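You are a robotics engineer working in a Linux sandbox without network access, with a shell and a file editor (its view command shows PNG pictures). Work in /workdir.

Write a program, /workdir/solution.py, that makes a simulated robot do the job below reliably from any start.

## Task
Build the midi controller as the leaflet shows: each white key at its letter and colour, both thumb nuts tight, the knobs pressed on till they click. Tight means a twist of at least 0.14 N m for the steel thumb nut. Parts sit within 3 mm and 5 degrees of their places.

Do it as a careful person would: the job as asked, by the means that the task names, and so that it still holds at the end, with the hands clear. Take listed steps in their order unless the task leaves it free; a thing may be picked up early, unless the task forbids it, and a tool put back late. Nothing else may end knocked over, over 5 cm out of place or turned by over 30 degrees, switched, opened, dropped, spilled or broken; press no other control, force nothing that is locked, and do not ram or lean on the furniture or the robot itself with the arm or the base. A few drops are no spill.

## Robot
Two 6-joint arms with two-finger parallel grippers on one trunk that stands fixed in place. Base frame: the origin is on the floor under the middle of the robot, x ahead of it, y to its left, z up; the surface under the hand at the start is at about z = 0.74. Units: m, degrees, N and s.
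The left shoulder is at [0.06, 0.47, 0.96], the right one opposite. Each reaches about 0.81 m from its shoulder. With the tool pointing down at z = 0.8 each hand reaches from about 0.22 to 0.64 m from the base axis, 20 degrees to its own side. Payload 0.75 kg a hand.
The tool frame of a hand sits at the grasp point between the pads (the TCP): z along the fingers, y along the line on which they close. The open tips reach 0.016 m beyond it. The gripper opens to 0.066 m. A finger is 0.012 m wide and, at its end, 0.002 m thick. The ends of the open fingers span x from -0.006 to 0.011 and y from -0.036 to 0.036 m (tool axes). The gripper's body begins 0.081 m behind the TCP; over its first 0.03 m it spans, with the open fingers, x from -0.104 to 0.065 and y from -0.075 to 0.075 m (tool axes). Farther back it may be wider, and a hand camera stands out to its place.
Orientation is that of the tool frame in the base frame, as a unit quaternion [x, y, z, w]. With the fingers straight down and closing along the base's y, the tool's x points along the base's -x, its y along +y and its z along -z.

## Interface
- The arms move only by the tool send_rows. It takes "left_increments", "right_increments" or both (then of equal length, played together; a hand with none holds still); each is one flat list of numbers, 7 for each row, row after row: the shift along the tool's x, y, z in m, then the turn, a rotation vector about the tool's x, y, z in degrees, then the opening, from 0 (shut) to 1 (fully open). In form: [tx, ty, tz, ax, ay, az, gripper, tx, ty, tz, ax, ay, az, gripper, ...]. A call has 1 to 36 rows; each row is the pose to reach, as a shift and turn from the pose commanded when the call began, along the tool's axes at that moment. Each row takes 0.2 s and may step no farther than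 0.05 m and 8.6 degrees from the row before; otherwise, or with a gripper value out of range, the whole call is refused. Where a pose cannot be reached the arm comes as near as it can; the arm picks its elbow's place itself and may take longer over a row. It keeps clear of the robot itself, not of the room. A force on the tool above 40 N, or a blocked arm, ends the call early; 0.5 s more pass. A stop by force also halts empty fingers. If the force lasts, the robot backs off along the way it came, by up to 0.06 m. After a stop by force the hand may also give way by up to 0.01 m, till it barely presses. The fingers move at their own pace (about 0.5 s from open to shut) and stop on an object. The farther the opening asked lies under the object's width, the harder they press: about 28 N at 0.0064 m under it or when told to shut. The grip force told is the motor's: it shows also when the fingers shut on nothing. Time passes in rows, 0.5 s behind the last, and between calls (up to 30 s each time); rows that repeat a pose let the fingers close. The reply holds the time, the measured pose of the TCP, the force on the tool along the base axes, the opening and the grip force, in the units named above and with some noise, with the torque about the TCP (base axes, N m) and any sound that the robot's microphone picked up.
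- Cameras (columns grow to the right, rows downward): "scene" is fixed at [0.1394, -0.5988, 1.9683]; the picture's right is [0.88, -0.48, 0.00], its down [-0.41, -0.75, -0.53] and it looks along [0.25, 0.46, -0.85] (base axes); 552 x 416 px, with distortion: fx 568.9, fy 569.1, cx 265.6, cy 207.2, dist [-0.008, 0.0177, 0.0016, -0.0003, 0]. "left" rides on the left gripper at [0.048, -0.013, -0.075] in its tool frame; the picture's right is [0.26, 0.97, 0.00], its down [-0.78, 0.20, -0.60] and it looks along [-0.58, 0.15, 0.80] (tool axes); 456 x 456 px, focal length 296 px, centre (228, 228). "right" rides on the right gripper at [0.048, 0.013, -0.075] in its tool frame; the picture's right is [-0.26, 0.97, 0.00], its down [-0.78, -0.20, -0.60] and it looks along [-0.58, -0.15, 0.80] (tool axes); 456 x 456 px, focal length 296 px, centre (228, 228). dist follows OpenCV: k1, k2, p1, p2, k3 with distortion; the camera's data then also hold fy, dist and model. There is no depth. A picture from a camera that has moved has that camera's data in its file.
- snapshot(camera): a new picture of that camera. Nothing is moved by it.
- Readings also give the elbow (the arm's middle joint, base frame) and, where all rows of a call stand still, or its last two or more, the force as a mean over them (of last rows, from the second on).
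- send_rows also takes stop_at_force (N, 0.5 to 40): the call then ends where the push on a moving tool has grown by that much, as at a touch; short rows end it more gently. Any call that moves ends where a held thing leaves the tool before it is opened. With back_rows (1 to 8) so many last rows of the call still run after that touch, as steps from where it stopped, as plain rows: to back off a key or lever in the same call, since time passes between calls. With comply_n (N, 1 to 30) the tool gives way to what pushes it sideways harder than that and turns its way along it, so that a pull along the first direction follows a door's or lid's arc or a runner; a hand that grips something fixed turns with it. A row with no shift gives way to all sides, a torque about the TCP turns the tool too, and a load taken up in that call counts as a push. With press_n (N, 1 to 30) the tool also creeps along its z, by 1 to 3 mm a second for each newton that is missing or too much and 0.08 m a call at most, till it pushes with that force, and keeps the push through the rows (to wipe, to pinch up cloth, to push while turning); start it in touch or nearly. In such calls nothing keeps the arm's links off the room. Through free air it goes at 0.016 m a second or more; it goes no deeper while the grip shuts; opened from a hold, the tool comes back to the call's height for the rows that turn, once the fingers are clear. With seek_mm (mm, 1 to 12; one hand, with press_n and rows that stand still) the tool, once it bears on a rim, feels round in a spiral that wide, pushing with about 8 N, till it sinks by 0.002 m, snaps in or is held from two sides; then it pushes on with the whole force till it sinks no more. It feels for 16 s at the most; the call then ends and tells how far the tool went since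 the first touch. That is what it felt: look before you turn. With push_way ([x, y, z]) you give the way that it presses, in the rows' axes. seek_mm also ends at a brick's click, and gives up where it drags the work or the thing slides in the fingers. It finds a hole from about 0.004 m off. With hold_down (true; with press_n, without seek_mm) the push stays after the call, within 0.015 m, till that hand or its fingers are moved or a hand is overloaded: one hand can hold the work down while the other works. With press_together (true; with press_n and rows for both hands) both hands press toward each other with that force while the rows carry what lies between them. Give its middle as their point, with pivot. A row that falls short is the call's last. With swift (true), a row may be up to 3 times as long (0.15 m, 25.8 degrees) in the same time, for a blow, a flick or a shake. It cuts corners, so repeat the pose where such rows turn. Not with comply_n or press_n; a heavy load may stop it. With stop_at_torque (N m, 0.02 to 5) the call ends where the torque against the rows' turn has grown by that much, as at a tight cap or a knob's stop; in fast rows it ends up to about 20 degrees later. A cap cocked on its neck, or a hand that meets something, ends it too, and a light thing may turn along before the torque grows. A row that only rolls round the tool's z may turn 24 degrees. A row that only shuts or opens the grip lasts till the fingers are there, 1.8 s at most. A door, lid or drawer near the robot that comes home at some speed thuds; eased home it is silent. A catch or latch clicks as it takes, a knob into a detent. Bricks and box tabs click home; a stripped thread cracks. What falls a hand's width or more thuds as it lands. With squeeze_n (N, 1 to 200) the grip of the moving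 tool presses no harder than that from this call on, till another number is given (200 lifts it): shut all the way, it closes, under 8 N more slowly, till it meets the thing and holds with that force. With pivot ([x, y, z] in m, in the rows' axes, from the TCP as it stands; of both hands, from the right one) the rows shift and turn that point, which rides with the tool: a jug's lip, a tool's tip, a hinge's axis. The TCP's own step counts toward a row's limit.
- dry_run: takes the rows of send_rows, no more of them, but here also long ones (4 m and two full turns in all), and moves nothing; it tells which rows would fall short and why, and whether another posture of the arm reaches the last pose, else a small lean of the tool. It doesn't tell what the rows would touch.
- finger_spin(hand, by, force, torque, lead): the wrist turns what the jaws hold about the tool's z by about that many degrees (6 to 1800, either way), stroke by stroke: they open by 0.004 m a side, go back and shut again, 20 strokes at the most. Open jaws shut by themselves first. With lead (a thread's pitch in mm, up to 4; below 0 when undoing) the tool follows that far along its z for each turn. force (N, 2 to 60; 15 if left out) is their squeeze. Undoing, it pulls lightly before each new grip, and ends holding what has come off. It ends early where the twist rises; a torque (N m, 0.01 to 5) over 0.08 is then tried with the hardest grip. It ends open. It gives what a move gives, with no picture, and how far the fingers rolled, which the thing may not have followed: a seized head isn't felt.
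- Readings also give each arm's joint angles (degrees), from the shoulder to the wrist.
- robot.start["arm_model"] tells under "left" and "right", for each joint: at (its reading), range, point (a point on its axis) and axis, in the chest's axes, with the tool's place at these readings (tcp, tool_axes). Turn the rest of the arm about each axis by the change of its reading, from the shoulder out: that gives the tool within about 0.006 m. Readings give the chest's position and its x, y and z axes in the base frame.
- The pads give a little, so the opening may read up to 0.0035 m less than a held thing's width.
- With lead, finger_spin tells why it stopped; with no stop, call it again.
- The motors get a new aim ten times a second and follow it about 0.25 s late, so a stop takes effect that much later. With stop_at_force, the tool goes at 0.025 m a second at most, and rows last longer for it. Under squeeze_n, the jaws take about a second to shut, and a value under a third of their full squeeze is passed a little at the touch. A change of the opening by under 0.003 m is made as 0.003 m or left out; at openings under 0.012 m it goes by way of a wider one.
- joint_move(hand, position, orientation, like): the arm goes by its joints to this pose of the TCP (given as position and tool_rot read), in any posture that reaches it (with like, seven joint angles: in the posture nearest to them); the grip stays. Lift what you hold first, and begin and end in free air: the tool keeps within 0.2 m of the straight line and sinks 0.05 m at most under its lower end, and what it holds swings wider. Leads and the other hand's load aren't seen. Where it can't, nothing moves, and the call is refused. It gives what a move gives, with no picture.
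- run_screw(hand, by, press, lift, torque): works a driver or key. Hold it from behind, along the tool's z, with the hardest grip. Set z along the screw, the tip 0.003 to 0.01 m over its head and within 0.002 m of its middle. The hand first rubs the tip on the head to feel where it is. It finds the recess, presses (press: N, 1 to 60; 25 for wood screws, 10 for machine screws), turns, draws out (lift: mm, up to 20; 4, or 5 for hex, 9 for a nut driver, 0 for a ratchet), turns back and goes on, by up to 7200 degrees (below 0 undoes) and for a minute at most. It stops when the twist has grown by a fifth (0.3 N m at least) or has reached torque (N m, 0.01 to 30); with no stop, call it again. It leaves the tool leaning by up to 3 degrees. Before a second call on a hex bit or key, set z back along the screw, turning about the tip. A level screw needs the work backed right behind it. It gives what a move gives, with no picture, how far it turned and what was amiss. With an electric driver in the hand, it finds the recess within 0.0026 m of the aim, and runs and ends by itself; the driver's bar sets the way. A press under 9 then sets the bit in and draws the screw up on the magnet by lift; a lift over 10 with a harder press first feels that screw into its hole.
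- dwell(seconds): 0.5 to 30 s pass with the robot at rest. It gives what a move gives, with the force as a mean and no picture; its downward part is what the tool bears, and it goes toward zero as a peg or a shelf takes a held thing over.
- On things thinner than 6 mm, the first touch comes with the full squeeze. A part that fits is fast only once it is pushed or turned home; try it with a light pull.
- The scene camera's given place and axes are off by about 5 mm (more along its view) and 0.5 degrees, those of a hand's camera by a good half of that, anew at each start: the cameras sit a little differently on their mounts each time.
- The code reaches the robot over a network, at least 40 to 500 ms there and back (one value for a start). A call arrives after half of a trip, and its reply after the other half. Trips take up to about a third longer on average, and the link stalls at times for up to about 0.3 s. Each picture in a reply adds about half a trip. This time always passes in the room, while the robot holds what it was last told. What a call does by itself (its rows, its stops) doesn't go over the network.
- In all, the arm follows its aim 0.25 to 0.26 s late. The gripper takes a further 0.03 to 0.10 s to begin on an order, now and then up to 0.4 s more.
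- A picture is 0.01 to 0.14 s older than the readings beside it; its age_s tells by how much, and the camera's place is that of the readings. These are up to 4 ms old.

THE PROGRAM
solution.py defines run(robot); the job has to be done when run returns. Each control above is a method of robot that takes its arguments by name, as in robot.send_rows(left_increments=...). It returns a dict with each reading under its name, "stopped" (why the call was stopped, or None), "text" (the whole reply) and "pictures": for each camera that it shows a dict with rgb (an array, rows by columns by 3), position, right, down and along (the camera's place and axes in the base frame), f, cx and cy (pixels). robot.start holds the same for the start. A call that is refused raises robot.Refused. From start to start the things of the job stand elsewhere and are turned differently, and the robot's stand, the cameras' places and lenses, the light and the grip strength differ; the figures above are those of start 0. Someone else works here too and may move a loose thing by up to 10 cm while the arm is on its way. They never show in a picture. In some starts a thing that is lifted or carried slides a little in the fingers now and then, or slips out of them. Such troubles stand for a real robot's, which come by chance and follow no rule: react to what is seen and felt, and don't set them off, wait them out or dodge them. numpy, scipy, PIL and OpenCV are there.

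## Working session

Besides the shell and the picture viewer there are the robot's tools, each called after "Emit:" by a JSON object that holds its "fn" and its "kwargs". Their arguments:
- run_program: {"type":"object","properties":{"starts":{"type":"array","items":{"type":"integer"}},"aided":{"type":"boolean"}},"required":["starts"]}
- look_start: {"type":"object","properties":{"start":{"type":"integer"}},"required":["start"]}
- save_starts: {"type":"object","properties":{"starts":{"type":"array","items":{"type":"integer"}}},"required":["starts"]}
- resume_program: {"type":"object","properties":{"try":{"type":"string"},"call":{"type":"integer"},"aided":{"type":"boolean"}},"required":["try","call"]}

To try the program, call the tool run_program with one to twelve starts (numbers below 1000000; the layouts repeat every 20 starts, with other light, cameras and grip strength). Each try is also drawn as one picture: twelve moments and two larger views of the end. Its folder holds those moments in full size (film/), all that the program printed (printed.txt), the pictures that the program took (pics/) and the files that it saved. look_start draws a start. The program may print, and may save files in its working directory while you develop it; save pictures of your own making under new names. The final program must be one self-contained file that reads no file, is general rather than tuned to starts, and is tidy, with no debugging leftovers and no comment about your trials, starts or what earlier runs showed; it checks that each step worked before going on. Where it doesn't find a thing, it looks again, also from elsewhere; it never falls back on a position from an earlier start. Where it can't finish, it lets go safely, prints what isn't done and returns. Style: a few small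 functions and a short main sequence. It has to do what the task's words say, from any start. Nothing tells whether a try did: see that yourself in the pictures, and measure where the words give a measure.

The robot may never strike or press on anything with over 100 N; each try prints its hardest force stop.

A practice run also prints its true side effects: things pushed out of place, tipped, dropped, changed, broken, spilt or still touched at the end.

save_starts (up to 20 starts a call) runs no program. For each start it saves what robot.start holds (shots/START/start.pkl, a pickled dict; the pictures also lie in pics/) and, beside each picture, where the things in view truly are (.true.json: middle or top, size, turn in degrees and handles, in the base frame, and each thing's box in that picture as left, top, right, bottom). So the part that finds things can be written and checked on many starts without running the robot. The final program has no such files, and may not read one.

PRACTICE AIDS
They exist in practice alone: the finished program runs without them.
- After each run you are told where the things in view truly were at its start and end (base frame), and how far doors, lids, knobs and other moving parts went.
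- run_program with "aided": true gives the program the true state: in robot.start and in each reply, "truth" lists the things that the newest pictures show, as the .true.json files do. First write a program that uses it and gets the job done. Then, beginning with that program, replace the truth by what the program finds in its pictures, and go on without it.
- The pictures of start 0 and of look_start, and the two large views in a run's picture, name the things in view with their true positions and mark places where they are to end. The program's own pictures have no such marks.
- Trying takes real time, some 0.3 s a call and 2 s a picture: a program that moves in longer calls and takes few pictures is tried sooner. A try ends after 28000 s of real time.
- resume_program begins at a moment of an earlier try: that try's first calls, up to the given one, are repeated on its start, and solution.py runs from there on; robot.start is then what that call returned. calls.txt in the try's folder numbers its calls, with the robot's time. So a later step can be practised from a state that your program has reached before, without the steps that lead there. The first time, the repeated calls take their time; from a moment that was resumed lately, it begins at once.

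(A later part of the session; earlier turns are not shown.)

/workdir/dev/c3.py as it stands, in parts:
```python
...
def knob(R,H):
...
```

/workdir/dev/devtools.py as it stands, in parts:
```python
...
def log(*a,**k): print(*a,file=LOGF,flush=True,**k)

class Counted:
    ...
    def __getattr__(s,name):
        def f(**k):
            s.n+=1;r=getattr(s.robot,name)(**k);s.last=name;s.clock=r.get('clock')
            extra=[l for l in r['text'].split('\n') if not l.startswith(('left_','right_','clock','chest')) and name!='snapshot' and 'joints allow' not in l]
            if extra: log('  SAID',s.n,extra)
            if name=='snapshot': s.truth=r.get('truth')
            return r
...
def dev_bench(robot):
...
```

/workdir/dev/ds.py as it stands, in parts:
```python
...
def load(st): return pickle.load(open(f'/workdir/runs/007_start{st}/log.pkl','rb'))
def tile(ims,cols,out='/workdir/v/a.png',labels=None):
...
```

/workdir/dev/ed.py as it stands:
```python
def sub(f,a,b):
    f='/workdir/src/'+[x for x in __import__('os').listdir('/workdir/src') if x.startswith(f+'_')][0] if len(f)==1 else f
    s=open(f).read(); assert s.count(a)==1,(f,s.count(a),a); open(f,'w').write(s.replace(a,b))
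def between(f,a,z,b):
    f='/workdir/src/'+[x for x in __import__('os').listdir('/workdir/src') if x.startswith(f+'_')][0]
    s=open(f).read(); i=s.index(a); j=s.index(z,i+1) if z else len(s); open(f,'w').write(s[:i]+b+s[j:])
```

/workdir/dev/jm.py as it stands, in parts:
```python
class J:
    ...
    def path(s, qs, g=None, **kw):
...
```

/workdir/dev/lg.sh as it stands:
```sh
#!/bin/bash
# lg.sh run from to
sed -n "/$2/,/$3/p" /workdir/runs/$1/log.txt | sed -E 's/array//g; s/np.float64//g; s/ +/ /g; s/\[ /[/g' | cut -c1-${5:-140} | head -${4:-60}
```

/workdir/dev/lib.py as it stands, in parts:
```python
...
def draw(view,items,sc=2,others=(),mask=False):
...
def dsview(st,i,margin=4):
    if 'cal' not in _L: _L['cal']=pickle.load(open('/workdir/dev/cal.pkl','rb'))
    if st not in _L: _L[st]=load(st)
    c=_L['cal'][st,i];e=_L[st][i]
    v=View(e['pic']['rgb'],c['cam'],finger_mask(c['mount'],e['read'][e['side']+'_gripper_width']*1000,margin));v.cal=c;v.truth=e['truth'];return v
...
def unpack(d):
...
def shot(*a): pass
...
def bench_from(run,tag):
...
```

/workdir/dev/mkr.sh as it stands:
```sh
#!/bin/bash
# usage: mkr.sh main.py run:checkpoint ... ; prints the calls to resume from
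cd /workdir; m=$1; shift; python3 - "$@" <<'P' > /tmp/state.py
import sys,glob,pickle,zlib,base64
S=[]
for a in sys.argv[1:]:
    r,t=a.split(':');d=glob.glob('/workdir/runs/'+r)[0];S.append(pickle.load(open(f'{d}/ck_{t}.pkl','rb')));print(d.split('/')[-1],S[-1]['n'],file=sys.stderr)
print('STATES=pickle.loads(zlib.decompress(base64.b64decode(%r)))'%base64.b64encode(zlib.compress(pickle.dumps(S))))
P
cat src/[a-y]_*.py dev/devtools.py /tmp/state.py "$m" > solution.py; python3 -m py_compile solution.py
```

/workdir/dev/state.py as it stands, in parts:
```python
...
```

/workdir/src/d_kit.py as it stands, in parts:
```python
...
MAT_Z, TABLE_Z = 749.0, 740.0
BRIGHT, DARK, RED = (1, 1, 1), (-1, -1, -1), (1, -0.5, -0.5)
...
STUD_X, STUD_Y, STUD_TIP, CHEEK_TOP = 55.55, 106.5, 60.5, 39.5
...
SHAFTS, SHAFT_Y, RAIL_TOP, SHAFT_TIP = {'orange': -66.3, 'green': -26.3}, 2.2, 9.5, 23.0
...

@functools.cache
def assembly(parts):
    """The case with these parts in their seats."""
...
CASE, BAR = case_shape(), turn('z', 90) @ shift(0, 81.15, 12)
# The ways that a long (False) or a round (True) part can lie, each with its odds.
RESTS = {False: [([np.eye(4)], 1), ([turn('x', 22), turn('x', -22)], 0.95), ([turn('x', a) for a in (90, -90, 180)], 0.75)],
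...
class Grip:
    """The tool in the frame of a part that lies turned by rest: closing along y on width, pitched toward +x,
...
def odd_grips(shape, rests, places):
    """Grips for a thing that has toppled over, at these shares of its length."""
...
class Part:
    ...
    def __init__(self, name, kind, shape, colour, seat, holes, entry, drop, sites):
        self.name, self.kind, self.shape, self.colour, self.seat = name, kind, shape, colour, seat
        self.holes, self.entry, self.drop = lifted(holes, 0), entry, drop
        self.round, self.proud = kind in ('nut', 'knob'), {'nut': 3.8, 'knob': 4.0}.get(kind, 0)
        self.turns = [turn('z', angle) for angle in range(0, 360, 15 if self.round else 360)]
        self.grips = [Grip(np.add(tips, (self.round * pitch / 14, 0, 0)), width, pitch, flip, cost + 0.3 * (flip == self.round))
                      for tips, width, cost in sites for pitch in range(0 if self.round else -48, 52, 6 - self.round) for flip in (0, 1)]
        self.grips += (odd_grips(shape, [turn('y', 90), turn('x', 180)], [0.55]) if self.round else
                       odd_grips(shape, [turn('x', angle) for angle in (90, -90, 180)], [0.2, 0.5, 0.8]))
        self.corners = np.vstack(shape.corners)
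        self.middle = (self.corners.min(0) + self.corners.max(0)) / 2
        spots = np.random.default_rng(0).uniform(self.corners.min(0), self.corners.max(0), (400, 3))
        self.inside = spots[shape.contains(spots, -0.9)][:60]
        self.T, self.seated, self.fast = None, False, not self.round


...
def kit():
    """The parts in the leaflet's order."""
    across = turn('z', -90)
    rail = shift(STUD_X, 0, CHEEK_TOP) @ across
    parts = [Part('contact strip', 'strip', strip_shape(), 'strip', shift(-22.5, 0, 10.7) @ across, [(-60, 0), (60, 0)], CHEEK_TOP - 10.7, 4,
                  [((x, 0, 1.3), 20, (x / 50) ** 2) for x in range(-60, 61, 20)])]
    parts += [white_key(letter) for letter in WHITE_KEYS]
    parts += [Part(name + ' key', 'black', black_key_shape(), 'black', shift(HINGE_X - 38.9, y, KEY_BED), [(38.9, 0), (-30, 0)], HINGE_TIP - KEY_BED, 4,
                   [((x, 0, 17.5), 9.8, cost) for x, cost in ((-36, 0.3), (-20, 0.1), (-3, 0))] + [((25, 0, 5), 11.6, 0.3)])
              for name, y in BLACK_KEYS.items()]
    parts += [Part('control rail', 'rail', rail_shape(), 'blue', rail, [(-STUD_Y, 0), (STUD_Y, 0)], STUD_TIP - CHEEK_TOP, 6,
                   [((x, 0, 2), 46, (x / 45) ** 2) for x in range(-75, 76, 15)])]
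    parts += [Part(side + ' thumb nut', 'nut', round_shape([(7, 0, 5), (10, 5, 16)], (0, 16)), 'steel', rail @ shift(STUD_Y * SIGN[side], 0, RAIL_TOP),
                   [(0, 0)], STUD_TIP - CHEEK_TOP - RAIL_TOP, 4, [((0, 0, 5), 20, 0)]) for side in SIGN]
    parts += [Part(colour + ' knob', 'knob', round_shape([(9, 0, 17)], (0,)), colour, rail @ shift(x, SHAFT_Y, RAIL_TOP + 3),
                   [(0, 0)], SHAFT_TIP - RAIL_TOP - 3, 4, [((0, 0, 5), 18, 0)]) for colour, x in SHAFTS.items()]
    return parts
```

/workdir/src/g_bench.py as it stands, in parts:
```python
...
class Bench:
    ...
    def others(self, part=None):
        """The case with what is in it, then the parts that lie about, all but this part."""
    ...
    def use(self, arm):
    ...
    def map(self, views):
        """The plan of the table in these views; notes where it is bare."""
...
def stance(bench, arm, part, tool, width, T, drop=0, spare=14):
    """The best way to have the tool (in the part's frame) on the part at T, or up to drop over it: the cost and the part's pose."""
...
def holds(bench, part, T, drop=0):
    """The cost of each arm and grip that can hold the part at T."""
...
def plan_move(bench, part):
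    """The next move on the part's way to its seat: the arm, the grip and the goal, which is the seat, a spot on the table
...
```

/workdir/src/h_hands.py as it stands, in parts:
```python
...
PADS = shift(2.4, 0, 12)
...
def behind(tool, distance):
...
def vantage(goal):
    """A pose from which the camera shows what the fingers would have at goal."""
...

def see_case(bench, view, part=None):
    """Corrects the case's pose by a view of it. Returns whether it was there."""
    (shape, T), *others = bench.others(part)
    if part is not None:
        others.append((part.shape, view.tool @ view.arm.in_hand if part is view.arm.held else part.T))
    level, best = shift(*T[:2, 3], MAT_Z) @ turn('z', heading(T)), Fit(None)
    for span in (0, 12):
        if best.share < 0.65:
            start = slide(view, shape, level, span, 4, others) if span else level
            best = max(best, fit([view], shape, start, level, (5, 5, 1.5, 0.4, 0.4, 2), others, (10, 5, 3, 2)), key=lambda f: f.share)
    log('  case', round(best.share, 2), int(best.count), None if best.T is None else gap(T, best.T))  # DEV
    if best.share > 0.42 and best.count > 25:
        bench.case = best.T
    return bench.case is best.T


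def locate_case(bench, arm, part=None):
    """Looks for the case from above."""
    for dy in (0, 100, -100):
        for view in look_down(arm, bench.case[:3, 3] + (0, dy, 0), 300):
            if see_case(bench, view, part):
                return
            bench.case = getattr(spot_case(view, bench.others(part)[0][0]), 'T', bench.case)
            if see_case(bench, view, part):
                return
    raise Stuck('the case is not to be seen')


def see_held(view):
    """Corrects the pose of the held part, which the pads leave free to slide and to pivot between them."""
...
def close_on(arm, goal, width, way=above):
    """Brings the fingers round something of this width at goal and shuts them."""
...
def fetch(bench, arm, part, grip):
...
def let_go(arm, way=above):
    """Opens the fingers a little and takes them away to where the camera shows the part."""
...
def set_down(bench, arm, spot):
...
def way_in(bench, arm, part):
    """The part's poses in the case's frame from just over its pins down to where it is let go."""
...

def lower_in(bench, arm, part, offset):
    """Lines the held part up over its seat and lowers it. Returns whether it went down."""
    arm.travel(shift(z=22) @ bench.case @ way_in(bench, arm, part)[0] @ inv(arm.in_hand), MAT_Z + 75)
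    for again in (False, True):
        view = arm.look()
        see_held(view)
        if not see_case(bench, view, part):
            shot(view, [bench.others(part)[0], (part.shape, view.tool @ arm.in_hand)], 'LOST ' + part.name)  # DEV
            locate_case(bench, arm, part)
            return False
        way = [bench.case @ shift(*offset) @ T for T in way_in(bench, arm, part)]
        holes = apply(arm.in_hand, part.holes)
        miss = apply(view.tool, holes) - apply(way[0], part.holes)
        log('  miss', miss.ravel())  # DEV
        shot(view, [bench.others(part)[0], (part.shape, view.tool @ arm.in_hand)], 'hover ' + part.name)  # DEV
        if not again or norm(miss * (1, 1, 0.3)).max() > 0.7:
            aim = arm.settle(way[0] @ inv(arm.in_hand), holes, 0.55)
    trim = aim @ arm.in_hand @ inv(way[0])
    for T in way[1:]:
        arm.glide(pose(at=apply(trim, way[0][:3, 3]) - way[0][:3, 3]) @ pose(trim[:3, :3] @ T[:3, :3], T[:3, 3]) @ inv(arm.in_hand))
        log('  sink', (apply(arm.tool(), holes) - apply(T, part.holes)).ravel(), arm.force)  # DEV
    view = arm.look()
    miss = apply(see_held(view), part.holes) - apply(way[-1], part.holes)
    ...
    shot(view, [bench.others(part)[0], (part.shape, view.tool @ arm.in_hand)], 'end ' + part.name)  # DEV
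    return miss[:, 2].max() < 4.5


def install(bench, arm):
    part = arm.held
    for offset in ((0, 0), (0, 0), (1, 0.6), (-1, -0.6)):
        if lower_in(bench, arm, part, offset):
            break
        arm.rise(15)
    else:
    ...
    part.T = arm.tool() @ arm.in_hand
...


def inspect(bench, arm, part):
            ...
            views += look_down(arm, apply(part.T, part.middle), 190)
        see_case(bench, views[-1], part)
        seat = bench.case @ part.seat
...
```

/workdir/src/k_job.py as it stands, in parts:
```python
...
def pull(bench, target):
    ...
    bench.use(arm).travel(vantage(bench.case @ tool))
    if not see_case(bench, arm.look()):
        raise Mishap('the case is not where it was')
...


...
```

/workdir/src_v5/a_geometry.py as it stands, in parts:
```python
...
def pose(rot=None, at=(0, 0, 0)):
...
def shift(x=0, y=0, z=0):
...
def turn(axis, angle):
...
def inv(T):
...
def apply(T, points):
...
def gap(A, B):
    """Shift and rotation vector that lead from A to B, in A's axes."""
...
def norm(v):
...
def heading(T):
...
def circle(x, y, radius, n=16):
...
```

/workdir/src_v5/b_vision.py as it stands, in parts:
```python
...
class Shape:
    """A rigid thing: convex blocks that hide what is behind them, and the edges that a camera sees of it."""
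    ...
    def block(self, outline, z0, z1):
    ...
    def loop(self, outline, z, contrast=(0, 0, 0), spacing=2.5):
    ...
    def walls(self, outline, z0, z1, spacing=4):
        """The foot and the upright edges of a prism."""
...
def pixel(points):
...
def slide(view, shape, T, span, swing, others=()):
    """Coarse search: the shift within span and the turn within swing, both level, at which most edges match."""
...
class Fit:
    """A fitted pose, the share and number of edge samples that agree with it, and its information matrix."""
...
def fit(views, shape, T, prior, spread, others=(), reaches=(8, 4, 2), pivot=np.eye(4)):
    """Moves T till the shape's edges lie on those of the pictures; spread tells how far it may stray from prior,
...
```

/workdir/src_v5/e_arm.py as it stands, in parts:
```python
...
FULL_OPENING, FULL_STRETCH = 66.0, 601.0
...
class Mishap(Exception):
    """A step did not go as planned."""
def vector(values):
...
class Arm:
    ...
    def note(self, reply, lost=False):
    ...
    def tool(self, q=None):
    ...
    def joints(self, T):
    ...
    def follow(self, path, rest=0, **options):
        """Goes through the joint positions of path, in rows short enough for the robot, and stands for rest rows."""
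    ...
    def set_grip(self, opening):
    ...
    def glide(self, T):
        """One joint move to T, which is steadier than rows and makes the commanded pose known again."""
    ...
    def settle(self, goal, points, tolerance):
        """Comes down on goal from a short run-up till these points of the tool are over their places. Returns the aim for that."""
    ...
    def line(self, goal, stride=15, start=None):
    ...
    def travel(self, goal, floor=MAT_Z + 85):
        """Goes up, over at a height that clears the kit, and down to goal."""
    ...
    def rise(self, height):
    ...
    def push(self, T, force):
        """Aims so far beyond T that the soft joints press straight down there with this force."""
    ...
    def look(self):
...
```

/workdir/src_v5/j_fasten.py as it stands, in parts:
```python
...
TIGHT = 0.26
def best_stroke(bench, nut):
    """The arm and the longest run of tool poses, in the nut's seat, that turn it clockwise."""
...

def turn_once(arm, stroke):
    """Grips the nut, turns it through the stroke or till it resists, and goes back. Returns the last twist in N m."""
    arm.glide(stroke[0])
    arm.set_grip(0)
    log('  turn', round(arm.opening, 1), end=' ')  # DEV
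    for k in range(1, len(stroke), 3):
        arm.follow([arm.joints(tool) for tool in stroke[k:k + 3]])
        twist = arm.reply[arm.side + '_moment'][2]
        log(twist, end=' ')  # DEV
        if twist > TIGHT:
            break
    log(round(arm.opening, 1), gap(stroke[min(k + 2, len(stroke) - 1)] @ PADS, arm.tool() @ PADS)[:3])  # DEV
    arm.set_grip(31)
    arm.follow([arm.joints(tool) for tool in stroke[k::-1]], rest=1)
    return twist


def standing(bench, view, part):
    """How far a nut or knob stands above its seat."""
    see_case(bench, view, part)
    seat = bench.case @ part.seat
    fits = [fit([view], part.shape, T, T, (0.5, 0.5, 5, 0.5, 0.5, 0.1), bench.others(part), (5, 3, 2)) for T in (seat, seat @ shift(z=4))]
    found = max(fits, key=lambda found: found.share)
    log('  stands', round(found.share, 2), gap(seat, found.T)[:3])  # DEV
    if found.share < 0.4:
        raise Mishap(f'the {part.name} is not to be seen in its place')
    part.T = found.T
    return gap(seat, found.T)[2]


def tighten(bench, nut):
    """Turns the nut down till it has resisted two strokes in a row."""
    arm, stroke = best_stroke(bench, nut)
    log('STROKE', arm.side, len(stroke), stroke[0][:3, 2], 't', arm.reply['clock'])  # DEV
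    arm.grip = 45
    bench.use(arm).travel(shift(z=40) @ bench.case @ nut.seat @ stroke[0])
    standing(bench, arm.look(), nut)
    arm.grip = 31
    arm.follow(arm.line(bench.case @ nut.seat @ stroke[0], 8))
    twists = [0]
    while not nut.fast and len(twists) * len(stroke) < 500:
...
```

View /workdir/v/a.png

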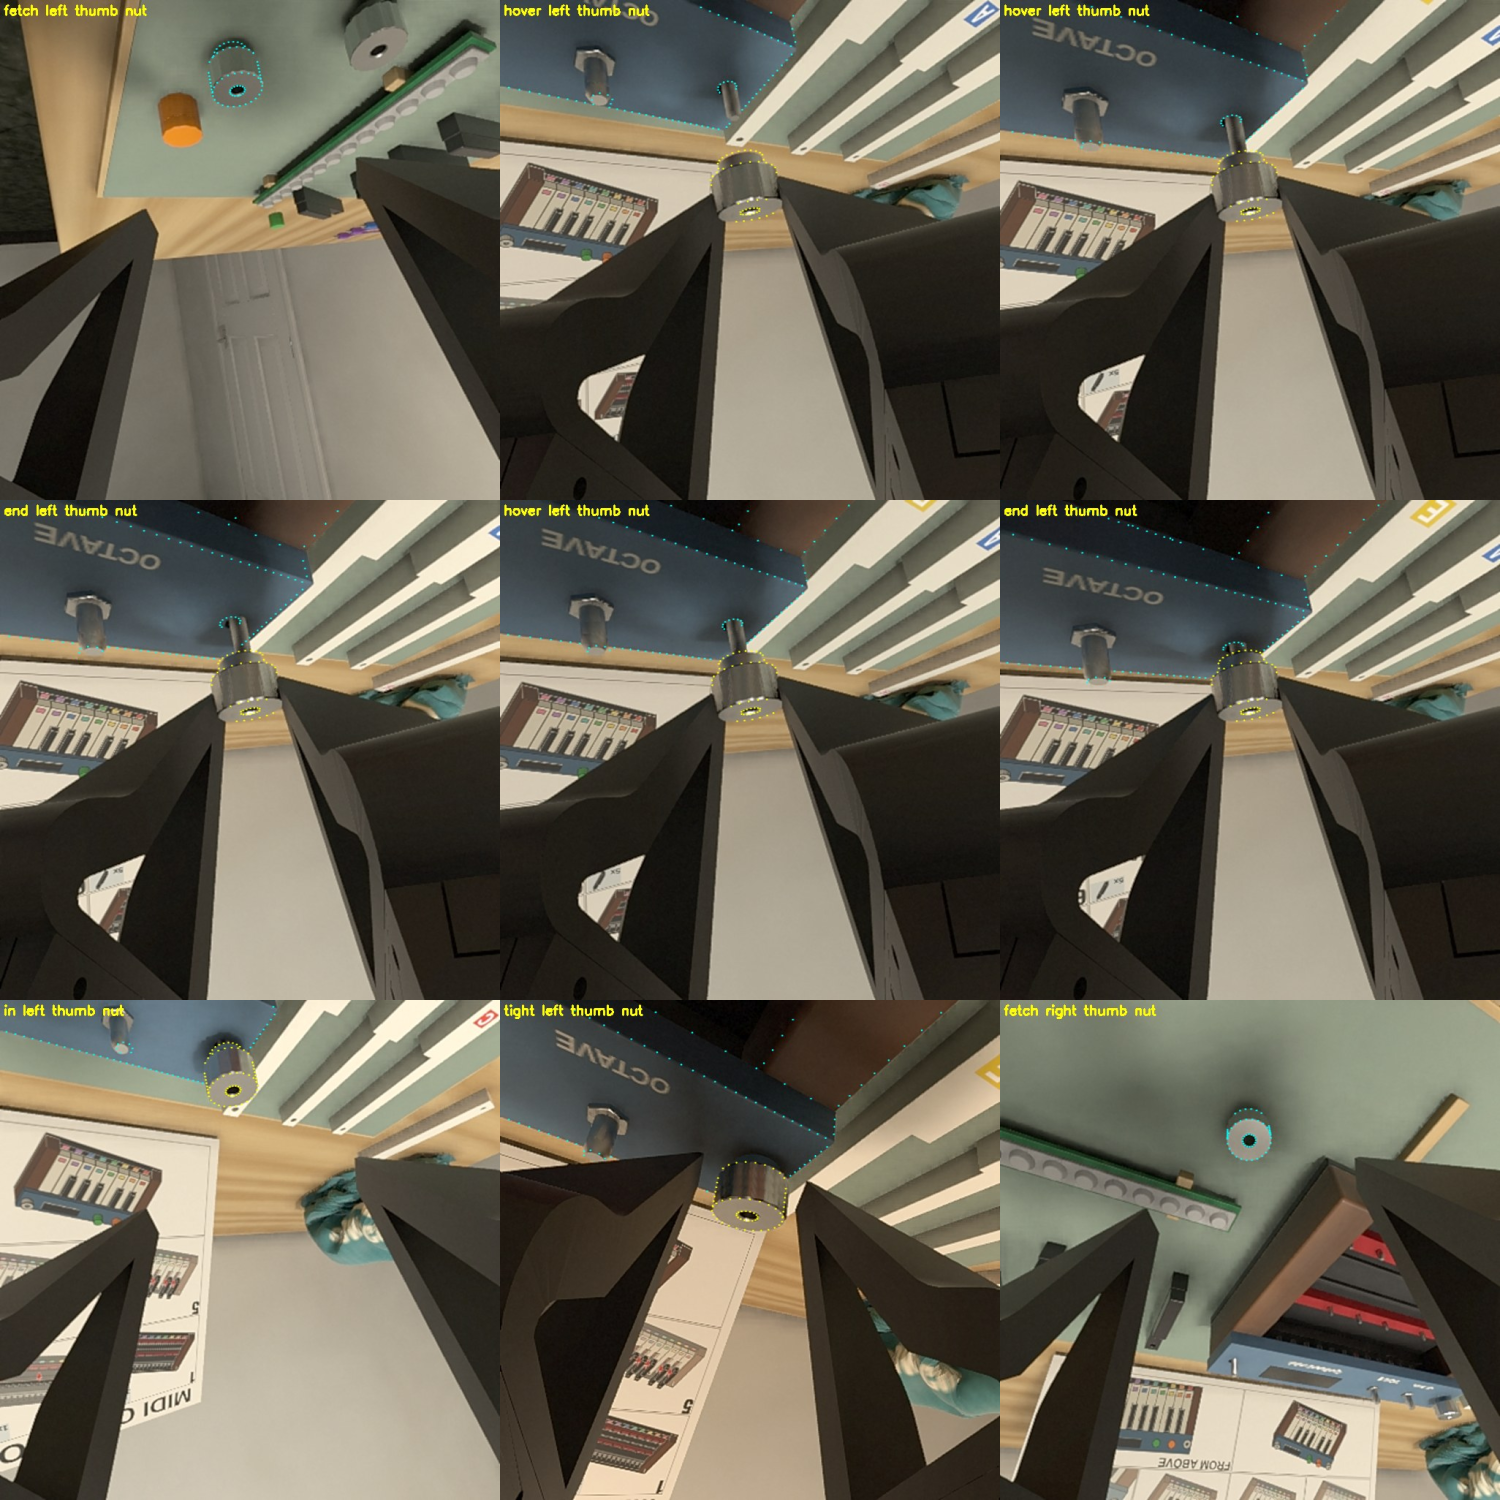

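```bash
cd /workdir; cat > dev/m6.py <<'E'
def trial(b,arm,part,offset,mode):
    arm.travel(shift(z=12) @ b.case @ way_in(b, arm, part)[0] @ inv(arm.in_hand), MAT_Z + 75)
    v=arm.look();see_held(v);see_case(b,v,part)
    way=[b.case@shift(*offset)@T for T in way_in(b,arm,part)];holes=apply(arm.in_hand,part.holes)
    aim=arm.settle(way[0]@inv(arm.in_hand),holes,0.8);t0=arm.reply['clock']
    seat=b.case@part.seat
    def where(): return (apply(arm.tool(),holes)-seat[:3,3]).ravel()
    log('TRIAL',mode,offset,where())
    if mode=='seek':
        arm.glide(shift(z=-3)@aim)
        down=(arm.commanded[:3,:3].T@(0,0,-1))
        r=b.robot.send_rows(**{arm.side+'_increments':[0.0]*7*2},press_n=5,seek_mm=4,push_way=vector(down))
        arm.note(r|dict(stopped=None),lost=True);log('   ->',where(),arm.force,r['stopped'],round(r['clock']-t0,1))
        arm.glide(arm.tool())
    else:
        arm.glide(shift(z=-7)@aim);log('   down',where(),arm.force)
        for r in (2.0,3.0):
            base=shift(z=-7)@aim
            arm.follow([arm.joints(shift(r*np.cos(a),r*np.sin(a))@base) for a in np.arange(13)*np.pi/6]);log('   ring',where(),arm.force)
        arm.glide(shift(z=-12)@aim);log('   ->',where(),arm.force,round(arm.reply['clock']-t0,1))
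    v=arm.look();see_held(v);see_case(b,v,part);shot(v,[b.others(part)[0],(part.shape,v.tool@arm.in_hand)],f'{mode} {offset}')
    arm.rise(22)
def run(robot):
    b=dev_bench(robot)
    try:
        for part in b.parts[16:14:-1]:
            arm,grip,goal=plan_move(b,part);log('MOVE',arm.side,grip.pitch,grip.flip)
            fetch(b,b.use(arm),part,grip);home=part.T
            for mode in('seek','ring'):
                for o in((1,0),(-0.5,1.5),(-2.5,-1)): trial(b,arm,part,o,mode)
            set_down(b,arm,home)
    except Exception as e:
        import traceback;print(traceback.format_exc()[-500:]);log(traceback.format_exc())
E
dev/mkr.sh dev/m6.py 024_start3:control_rail
```

```text
024_start3 152
```

Emit:
{"fn": "resume_program", "kwargs": {"try": "024_start3", "call": 152}}

```text
start 3: the program ran to its end; ended at 571 s after 224 calls; force stops 0; side effects: none; picture: runs/026_start3/film.png
truly, at the start (base frame, m): contact strip middle [0.45, -0.3, 0.762], turned -90.0 degrees; low c key middle [0.567, 0.203, 0.756], turned -90.0 degrees; black key middle [0.565, -0.22, 0.761], turned -90.0 degrees; d key middle [0.402, 0.151, 0.756], turned -90.0 degrees; black key middle [0.565, -0.261, 0.761], turned -90.0 degrees; e key middle [0.567, 0.099, 0.756], turned -90.0 degrees; f key middle [0.373, 0.348, 0.747], turned 132.0 degrees; black key middle [0.565, -0.302, 0.761], turned -90.0 degrees; g key middle [0.402, 0.099, 0.756], turned -90.0 degrees; black key middle [0.565, -0.343, 0.761], turned -90.0 degrees; a key middle [0.567, 0.151, 0.756], turned -90.0 degrees; black key middle [0.525, -0.399, 0.761], turned -114.0 degrees; b key middle [0.402, 0.203, 0.756], turned -90.0 degrees; high c key middle [0.632, 0.341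, 0.747], turned 78.0 degrees; control rail middle [0.367, -0.06, 0.768], turned -90.0 degrees; steel thumb nut middle [0.399, -0.22, 0.757], turned 28.0 degrees
truly, at the end (base frame, m): contact strip middle [0.45, -0.3, 0.761], turned -90.0 degrees; low c key middle [0.567, 0.203, 0.756], turned -90.0 degrees; black key middle [0.565, -0.22, 0.761], turned -90.0 degrees; d key middle [0.402, 0.151, 0.756], turned -90.0 degrees; black key middle [0.565, -0.261, 0.761], turned -90.0 degrees; e key middle [0.567, 0.099, 0.756], turned -90.0 degrees; f key middle [0.373, 0.348, 0.747], turned 132.0 degrees; black key middle [0.565, -0.302, 0.761], turned -90.0 degrees; g key middle [0.402, 0.099, 0.756], turned -90.0 degrees; black key middle [0.565, -0.343, 0.761], turned -90.0 degrees; a key middle [0.567, 0.151, 0.756], turned -90.0 degrees; black key middle [0.525, -0.399, 0.761], turned -114.0 degrees; b key middle [0.402, 0.203, 0.756], turned -90.0 degrees; high c key middle [0.632, 0.341, 0.747], turned 78.0 degrees; control rail middle [0.533, -0.094, 0.801], turned -99.0 degrees; steel thumb nut middle [0.401, -0.221, 0.757], turned 9.0 degrees
```

```bash
cd /workdir; dev/lg.sh 026_start3 "MOVE" "zzz" 300 250 | grep -v "shot\|settle\|held" | head -100
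```

```text
MOVE right 10 0
 part right thumb nut 0.92 0.92 54 [0.72 0.29 0.02 -0.09 -0.12 -0. ]
 grip 19.8 [-0.21 -0.65 0.48 0.14 -0.07 -0.25]
 case 0.67 143 [-0.13 -1.04 1.21 -0.04 -0.1 -0.06]
TRIAL seek (1, 0) [0.81 -0.75 13.81]
 case 0.51 71 [-0.19 0.91 -1.14 0.03 0.02 0.07]
 case 0.67 138 [-1.88 -2.12 1.07 0.03 -0.07 -1.32]
TRIAL seek (-0.5, 1.5) [0.03 1.21 14.57]
 SAID 182 ['the right tool went since the first touch: [-0.0032, -0.0011, -0.0005]']
 -> [-3.25 -0.85 3.82] [-13.8 -14.4 13.4] None 18.4
 case 0.53 73 [-0.69 -0.1 -0.66 -0.06 0.08 -0.28]
 case 0.44 76 [-2.58 -0.58 1.59 -0.12 0.1 -1.25]
TRIAL seek (-2.5, -1) [-2.53 -1.27 13.76]
 SAID 203 ['the right tool went since the first touch: [-0.0018, 0.0003, -0.001]']
 -> [-2.41 -4.41 4.26] [5. -3.5 9. ] None 18.6
 case 0.52 74 [2.95 -2.24 -1.7 0.15 -0.1 -2.17]
 case 0.5 83 [1.25 -1.17 0.22 -0.01 0. -1.22]
TRIAL ring (1, 0) [0.77 0.39 13.97]
 down [2.03 -1.39 7.88] [0.5 0.7 -1.4]
 ring [2.47 -1.53 7.34] [-11. -6.4 -1.9]
 ring [2.35 -1.89 7.33] [-11.9 -8. 0. ]
 -> [2.32 -1.83 6.98] [4.2 2.3 0.9] 8.1
 case 0.51 77 [2.98 -1.39 -0.46 -0. -0.02 0.24]
 case 0.46 78 [-1.44 -1.12 1.74 -0.12 0.12 -1.07]
TRIAL ring (-0.5, 1.5) [-0.31 2.64 15.03]
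 down [1.05 2.9 12.45] [0.2 -1. 8.5]
 ring [-0.39 6.38 7.14] [-7.6 -5.8 2.5]
 ring [-1.17 6.08 7.26] [-8.2 -4.9 1.7]
 -> [-0.28 6.3 7.19] [6.6 4.1 2.6] 8.0
 case 0.51 102 [-0.25 -2.06 0.25 -0.01 0.07 -1.06]
 case 0.56 114 [0.07 -0.09 0.03 0. 0.04 -0.03]
TRIAL ring (-2.5, -1) [-2.35 -0.14 13.32]
 down [-1.27 -0.25 8.5 ] [2.4 0.7 2. ]
 ring [-1.32 -0.97 5.94] [-6.8 -3.8 0.5]
 ring [-2.17 -1.25 5.91] [-8. -6. 0.7]
 -> [-2.11 -1.48 5.55] [6.2 2.7 1.7] 8.0
 case 0.53 86 [-0.54 -0.82 0.23 -0.05 -0.01 -0.46]
 part right thumb nut 0.92 0.92 55 [1.61 -1.21 0.02 -0.01 -0.1 0. ]
MOVE right 45 0
 part left thumb nut 0.65 0.65 46 [-0.44 1.55 -0.06 0.39 0.11 -0. ]
 grip 19.6 [0.12 1.44 -0.55 -0.05 0.5 0.41]
 case 0.44 38 [0.27 1.19 -2.81 0.13 -0.01 -1.03]
TRIAL seek (1, 0) [1.54 -0.43 14.78]
 case 0.44 43 [-0.37 1.46 -0.04 0.03 0.01 -0.22]
 case 0.41 35 [-3.08 -3.71 0.15 -0.07 -0.11 1.28]
TRIAL seek (-0.5, 1.5) [-0.81 1.8 12.66]
 case 0.39 34 [-3.18 -3.06 -0.07 -0.09 -0.15 1.1 ]
 case 0.38 32 [-3.17 -4.34 -0.14 -0.11 -0.1 1.47]
TRIAL seek (-2.5, -1) [-1.96 -0.6 14.12]
 case 0.45 38 [-2.74 -3.68 -0.07 -0.15 -0.12 1.49]
 case 0.4 37 [-0.36 -0.98 -0.03 0.05 0.07 0.25]
TRIAL ring (1, 0) [0.69 0.01 13.62]
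 down [2.98 0.26 12.92] [-1.5 -2.2 4.9]
 ring [2.39 3.45 12.59] [-8.4 -8.2 4.9]
 ring [2.35 2.91 12.53] [-8.5 -7.7 5.7]
 -> [2.29 4.18 12.69] [6.7 5.7 1.8] 8.1
 case 0.39 36 [-0.13 -0.67 0.21 0.09 0.06 0.23]
 case 0.41 37 [-0.03 -1.24 0.05 0.06 0.06 0.25]
TRIAL ring (-0.5, 1.5) [-0.13 1.09 12.69]
 down [1.34 1.98 12.86] [-0.7 -1.3 4. ]
 ring [1.75 2.74 12.92] [-7.9 -7.3 4.1]
 ring [0.49 6.58 12.1 ] [-6.9 -4.8 3.8]
 -> [-0.87 6.57 7.68] [9.8 9. -1.5] 8.2
 case 0.37 36 [0.2 -0.08 -0.02 0.05 0.02 -0.09]
 case 0.41 38 [0.26 -0.81 0.03 0.05 0.08 0.13]
TRIAL ring (-2.5, -1) [-2.27 -0.58 13.61]
 down [-0.72 -0.81 11.88] [-1.5 -1. 5.5]
 ring [-1.44 -1.57 6.15] [-10.8 -9. 3.1]
 ring [-2.37 -1.55 6.24] [-14.8 -13.9 6.5]
 -> [-2.46 -1.54 6.17] [2. -0.7 1.9] 8.0
 case 0.41 40 [-0.31 -0.27 -0.02 0.05 0.08 0.61]
 part left thumb nut 0.65 0.65 46 [-0.46 -0.75 -0.04 -0.37 -0.01 -0. ]
```

```bash
cd /workdir/dev; grep -n "shot" ../runs/025_start3/log.txt | sed -n 15,45p | awk '{$1="";printf "%s;",$0}'; cat > /tmp/q.py <<'E'
import sys;sys.path.insert(0,'/workdir/dev')
from lib import *
def ld(run,i):
    d=pickle.load(open(f'/workdir/runs/{run}/v%03d.pkl'%i,'rb'));return d,unpack(d)
ims=[]
for i in (17,18,19,21,27,28,2,3,4,12):
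    d,v=ld('025_start3',i);s=-1 if 'right' in d['tag'] else 1
    c=pixel(apply(inv(v.camera)@d['items'][0],(STUD_X,STUD_Y*s,58))).round().astype(int)
    im=cv2.getRectSubPix(v.rgb,(90,110),tuple(map(float,c)));im=cv2.resize((255*(im/255)**0.6).astype(np.uint8),None,fx=3.4,fy=3.4,interpolation=cv2.INTER_CUBIC)
    cv2.putText(im,f'{i} '+d['tag'][:5],(5,20),0,0.6,(255,255,0),2);ims.append(im)
tile(ims,5,out='/workdir/v/a.png')
E
python3 /tmp/q.py
```

```text
 shot 15 tight left thumb nut; shot 16 fetch right thumb nut; shot 17 hover right thumb nut; shot 18 hover right thumb nut; shot 19 end right thumb nut; shot 20 hover right thumb nut; shot 21 hover right thumb nut; shot 22 end right thumb nut; shot 23 hover right thumb nut; shot 24 hover right thumb nut; shot 25 end right thumb nut; shot 26 hover right thumb nut; shot 27 hover right thumb nut; shot 28 end right thumb nut; shot 29 in right thumb nut; shot 30 tight right thumb nut; shot 31 fetch orange knob; shot 32 hover orange knob; shot 33 hover orange knob; shot 34 end orange knob; shot 35 in orange knob;
```

View /workdir/v/a.png

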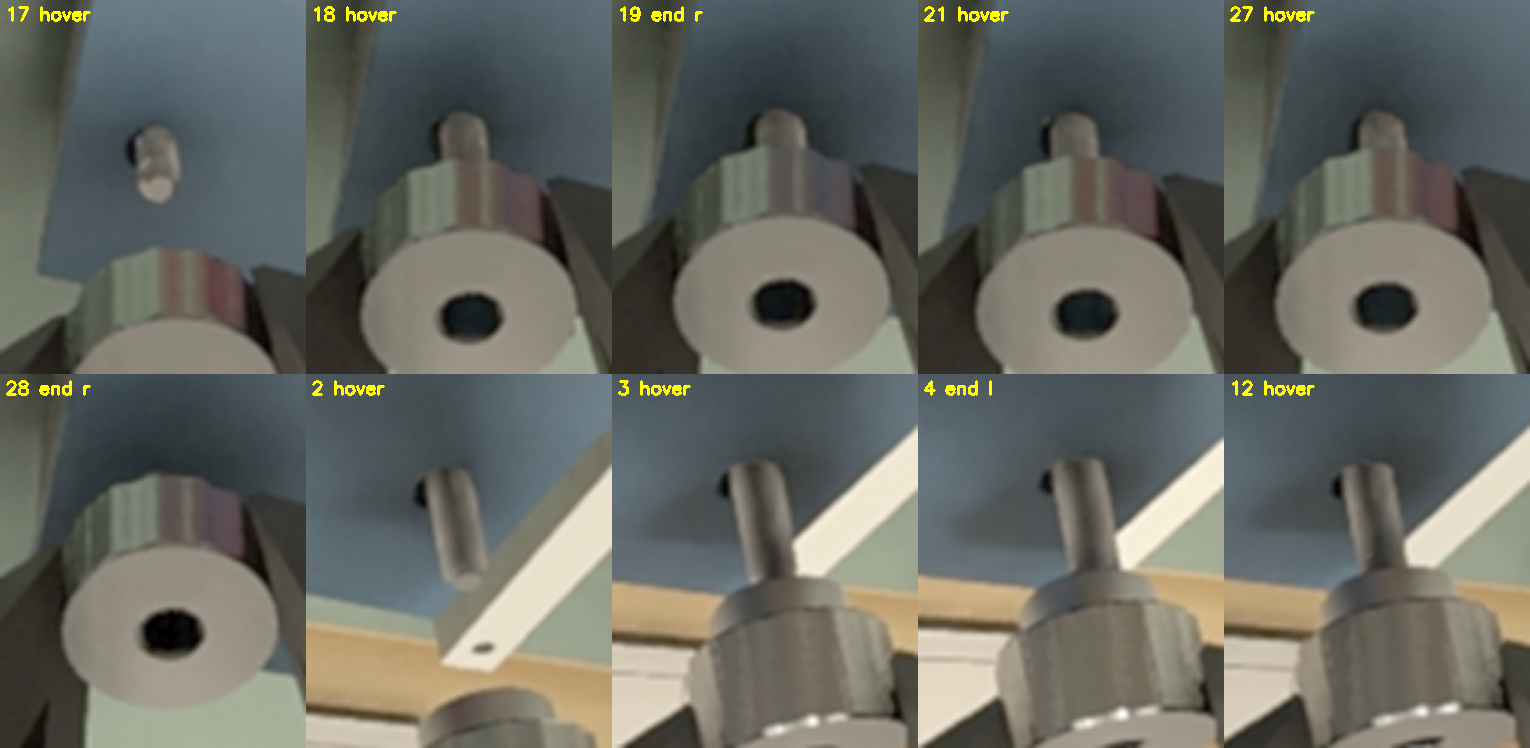

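```bash
cd /workdir/dev; cat > /tmp/e.py <<'E'
from ed import *
sub('d',"""@functools.cache
def assembly""","""def pin_shape(radius, length):
    \"\"\"A stud or shaft with its tip at the origin.\"\"\"
    s = Shape()
    s.block(circle(0, 0, radius), -length, -0.6)
    s.loop(circle(0, 0, radius - 0.45, 16), 0, BRIGHT)
    s.walls(circle(0, 0, radius + 0.05, 16), -length, 0)
    s.rods.append((0, 0, radius, -length, 0))
    return s


@functools.cache
def assembly""")
sub('d',"""# The ways that a long""","""PINS = {'nut': pin_shape(2.5, 11.5), 'knob': pin_shape(2.9, 11)}
# The ways that a long""")
sub('d',"{'nut': 3.8, 'knob': 4.0}","{'nut': 5.2, 'knob': 1.5}")
sub('d',"""        self.grips = [Grip(np.add(tips, (self.round * pitch / 14, 0, 0)), width, pitch, flip, cost + 0.3 * (flip == self.round))
                      for tips, width, cost in sites for pitch in range(0 if self.round else -48, 52, 6 - self.round) for flip in (0, 1)]
        self.grips += (odd_grips(shape, [turn('y', 90), turn('x', 180)], [0.55]) if self.round else
                       odd_grips(shape, [turn('x', angle) for angle in (90, -90, 180)], [0.2, 0.5, 0.8]))
""","""        if self.round:  # best held so that the camera looks straight down on the pin
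            self.grips = [Grip(np.add(tips, (pitch / 14, 0, 0)), width, pitch, flip, abs(pitch + (22, -22)[flip]) / 25)
                          for tips, width, _ in sites for pitch in range(0, 51, 5) for flip in (0, 1)]
            self.grips += odd_grips(shape, [turn('y', 90), turn('x', 180)], [0.55])
        else:
            self.grips = [Grip(tips, width, pitch, flip, cost + 0.3 * (1 - flip))
                          for tips, width, cost in sites for pitch in range(-48, 49, 6) for flip in (0, 1)]
            self.grips += odd_grips(shape, [turn('x', angle) for angle in (90, -90, 180)], [0.2, 0.5, 0.8])
""")
sub('d',"shift(x, SHAFT_Y, RAIL_TOP + 3),\n                   [(0, 0)], SHAFT_TIP - RAIL_TOP - 3, 4,","shift(x, SHAFT_Y, RAIL_TOP + 2.5),\n                   [(0, 0)], SHAFT_TIP - RAIL_TOP - 2.5, 4,")
between('h','def see_case','def locate_case','''def see_case(bench, views, part=None):
    """Corrects the case's pose by views of it. Returns whether it was there."""
    (shape, T), *others = bench.others(part)
    view = views[-1]
    if part is not None:
        others.append((part.shape, view.tool @ view.arm.in_hand if part is view.arm.held else part.T))
    level, best = shift(*T[:2, 3], MAT_Z) @ turn('z', heading(T)), Fit(None)
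    for span in (0, 12):
        if best.share < 0.65:
            start = slide(view, shape, level, span, 4, others) if span else level
            best = max(best, fit(views, shape, start, level, (5, 5, 1.5, 0.4, 0.4, 2), others, (10, 5, 3, 2)), key=lambda f: f.share)
    log('  case', round(best.share, 2), int(best.count), None if best.T is None else (gap(T, best.T), round(best.T[2, 3] - MAT_Z, 1)))  # DEV
    if best.share > 0.42 and best.count > 25:
        bench.case = best.T
    return bench.case is best.T


def see_pin(bench, view, part):
    """Shifts the case so that the stud or shaft for the held part is just where the view shows it."""
    tip, held = bench.case @ part.seat @ shift(z=part.entry), [(part.shape, view.tool @ view.arm.in_hand)]
    fits = [fit([view], PINS[part.kind], tip @ shift(x, y), tip, (2, 2, 0.05, 0.05, 0.05, 0.05), held, (4, 3, 2)) for x, y in circle(0, 0, 1, 4)]
    found = max(fits, key=lambda found: found.share)
    log('  pin', round(found.share, 2), int(found.count), gap(tip, found.T)[:2])  # DEV
    if found.share > 0.5:
        bench.case = pose(at=(found.T - tip)[:3, 3]) @ bench.case


''')
import re
for f in 'hjk':
    import glob;fn=glob.glob(f'/workdir/src/{f}_*')[0];s=open(fn).read()
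    s=s.replace('see_case(bench, view, part)','see_case(bench, [view], part)').replace('see_case(bench, views[-1], part)','see_case(bench, views[-1:], part)').replace('see_case(bench, arm.look())','see_case(bench, [arm.look()])')
    open(fn,'w').write(s)
between('h','def lower_in','    trim =','''def lower_in(bench, arm, part, offset):
    """Lines the held part up over its seat and lowers it. Returns whether it went down."""
    over = bench.case @ way_in(bench, arm, part)[0] @ inv(arm.in_hand)
    arm.travel(behind(over, 35) if part.round else shift(z=22) @ over, MAT_Z + 75)
    for again in (False,) if part.round else (False, True):
        view = arm.look()
        see_held(view)
        if not see_case(bench, [view], part):
            shot(view, [bench.others(part)[0], (part.shape, view.tool @ arm.in_hand)], 'LOST ' + part.name)  # DEV
            locate_case(bench, arm, part)
            return False
        if part.round:
            see_pin(bench, view, part)
        way = [bench.case @ shift(*offset) @ T for T in way_in(bench, arm, part)]
        holes = apply(arm.in_hand, part.holes)
        miss = apply(view.tool, holes) - apply(way[0], part.holes)
        log('  miss', miss.ravel())  # DEV
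        shot(view, [bench.others(part)[0], (part.shape, view.tool @ arm.in_hand)] + ([(PINS[part.kind], bench.case @ part.seat @ shift(z=part.entry))] if part.round else []), 'hover ' + part.name)  # DEV
        if not again or norm(miss * (1, 1, 0.3)).max() > 0.7:
            aim = arm.settle(way[0] @ inv(arm.in_hand), holes, 0.55)
''')
sub('h',"for offset in ((0, 0), (0, 0), (1, 0.6), (-1, -0.6)):","for offset in [(0, 0), (0, 0), *circle(0, 0, 1.2, 6)[[3, 0, 2, 5, 4, 1]]][:8 if part.round else 4]:")
sub('h',"return miss[:, 2].max() < 4.5","return miss[:, 2].max() < 4.5 - part.proud / 5")
between('j','def turn_once',None,'''def turn_once(arm, stroke):
    """Grips the nut, turns it through the stroke or till it resists, and goes back. Returns the last twist in N m and two views."""
    arm.glide(stroke[0])
    arm.set_grip(0)
    log('  turn', round(arm.opening, 1), end=' ')  # DEV
    for k in range(1, len(stroke), 3):
        arm.follow([arm.joints(tool) for tool in stroke[k:k + 3]])
        twist = arm.reply[arm.side + '_moment'][2]
        log(twist, end=' ')  # DEV
        if twist > TIGHT:
            break
    log(round(arm.opening, 1), gap(stroke[min(k + 2, len(stroke) - 1)] @ PADS, arm.tool() @ PADS)[:3])  # DEV
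    arm.set_grip(31)
    return twist, views_along(arm, stroke[k::-1])


def views_along(arm, tools):
    """Pictures from where the hand is and from the last of these poses."""
    first = arm.look()
    arm.follow([arm.joints(tool) for tool in tools], rest=2)
    return [first, arm.look()]


def standing(bench, views, part):
    """Sees where a nut or knob stands. Returns its height over its seat."""
    see_case(bench, views, part)
    seat = bench.case @ part.seat
    starts = [seat @ shift(z=z) for z in (0, 3, 6)] + [part.T]
    found = max((fit(views, part.shape, T, seat, (1.5, 1.5, 8, 0.5, 0.5, 9), bench.others(part), (5, 3, 2)) for T in starts), key=lambda found: found.share)
    log('  stands', round(found.share, 2), gap(seat, found.T)[:3])  # DEV
    if found.share < 0.35:
        raise Mishap(f'the {part.name} is not to be seen in its place')
    part.T = pose(seat[:3, :3], found.T[:3, 3])
    return gap(seat, found.T)[2]


def tighten(bench, nut):
    """Turns the nut down till it has resisted two strokes in a row."""
    arm, stroke = best_stroke(bench, nut)
    log('STROKE', arm.side, len(stroke), stroke[0][:3, 2], 't', arm.reply['clock'])  # DEV
    over = [shift(z=25) @ bench.case @ nut.seat @ tool for tool in stroke[:14]]
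    arm.grip = 45
    bench.use(arm).travel(over[-1])
    twists, height = [0], standing(bench, views_along(arm, over[::-1]), nut)
    arm.grip = 31
    arm.follow(arm.line(shift(z=-height) @ nut.T @ stroke[0], 8))
    while not nut.fast and len(twists) * len(stroke) < 600:
        twist, views = turn_once(arm, [shift(z=-height) @ nut.T @ tool for tool in stroke])
        twists.append(twist)
        height = standing(bench, views, nut)
        nut.fast = height < 2 and min(twists[-2:]) > TIGHT
    shot(views[-1], [bench.others(nut)[0], (nut.shape, nut.T)], 'tight ' + nut.name)  # DEV
    arm.rise(40)
    print(f'{nut.name}: twist {max(twists):.2f} N m')


def press(bench, knob):
    """Grips the knob where it stands and presses harder and harder till it clicks."""
    seat = bench.case @ knob.seat
    options = holds(bench, knob, seat)
    arm, grip = min(options, key=lambda hold: options[hold] - hold[1].T[2, 2] * -4)
    tool = inv(seat) @ stance(bench, arm, knob, grip.T, grip.width, seat)[1] @ grip.T
    arm.grip = FULL_OPENING
    bench.use(arm).travel(vantage(seat @ tool))
    height = standing(bench, [arm.look()], knob)
    close_on(arm, shift(z=2 - height) @ knob.T @ tool, grip.width)
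    goal = arm.tool()
    for force in np.arange(1, 12, 1.5):
        arm.push(goal, force)
        log('  press', force, (arm.tool() @ PADS - goal @ PADS)[:3, 3], arm.force, arm.q - arm.joints(goal))  # DEV
        home = any(sound in arm.reply['text'] for sound in ('snap', 'click')) or norm(arm.force) > 29
        if home or arm.tool()[2, 3] < goal[2, 3] - 8:
            break
    arm.push(arm.tool(), 0)
    let_go(arm)
    view = arm.look()
    knob.fast = standing(bench, [view], knob) < 4 and home
    shot(view, [bench.others(knob)[0], (knob.shape, knob.T)], 'pressed ' + knob.name)  # DEV
''')
sub('j',"options[hold] - hold[1].T[2, 2] * -4","options[hold] + 4 * hold[1].T[2, 2]")
sub('/workdir/dev/devtools.py',"and 'joints allow' not in l","and 'joints allow' not in l and 'stops so far' not in l")
E
PYTHONPATH=. python3 /tmp/e.py; cat > /tmp/q.py <<'E'
import sys;sys.path.insert(0,'/workdir/dev')
from lib import *
import lib;lib.log=print
def ld(run,i):
    d=pickle.load(open(f'/workdir/runs/{run}/v%03d.pkl'%i,'rb'));return d,unpack(d)
b=bench_from('025_start3','end');ims=[]
for i in (17,20,23,26,18,2,5,11,32,33):
    d,v=ld('025_start3',i);p=b.part[d['tag'][6:]];b.case=d['items'][0];v.arm.in_hand=d['in_hand'];see_pin(b,v,p)
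    tip=b.case@p.seat@shift(z=p.entry);c=pixel(apply(inv(v.camera)@tip,(0,0,-4))).round().astype(int)
    im=draw(v,[(PINS[p.kind],tip)],6);ims.append(np.ascontiguousarray(im[c[1]*6-150:c[1]*6+150,c[0]*6-150:c[0]*6+150]))
tile(ims,5,out='/workdir/v/a.png')
E
python3 /tmp/q.py
```

```text
  pin 0.71 25 [-0.57 -0.73]
  pin 0.74 26 [-0.66 -0.84]
  pin 0.9 21 [-0.67 -0.87]
  pin 0.96 16 [-0.73 -0.58]
  pin 0.97 9 [-0.48 -1.08]
  pin 0.6 24 [-0.21 -0.7 ]
  pin 0.55 18 [0.86 0.36]
  pin 0.45 15 [ 1.02 -0.21]
  pin 0.79 29 [1.12 0.73]
  pin 0.92 14 [0.  0.5]
```

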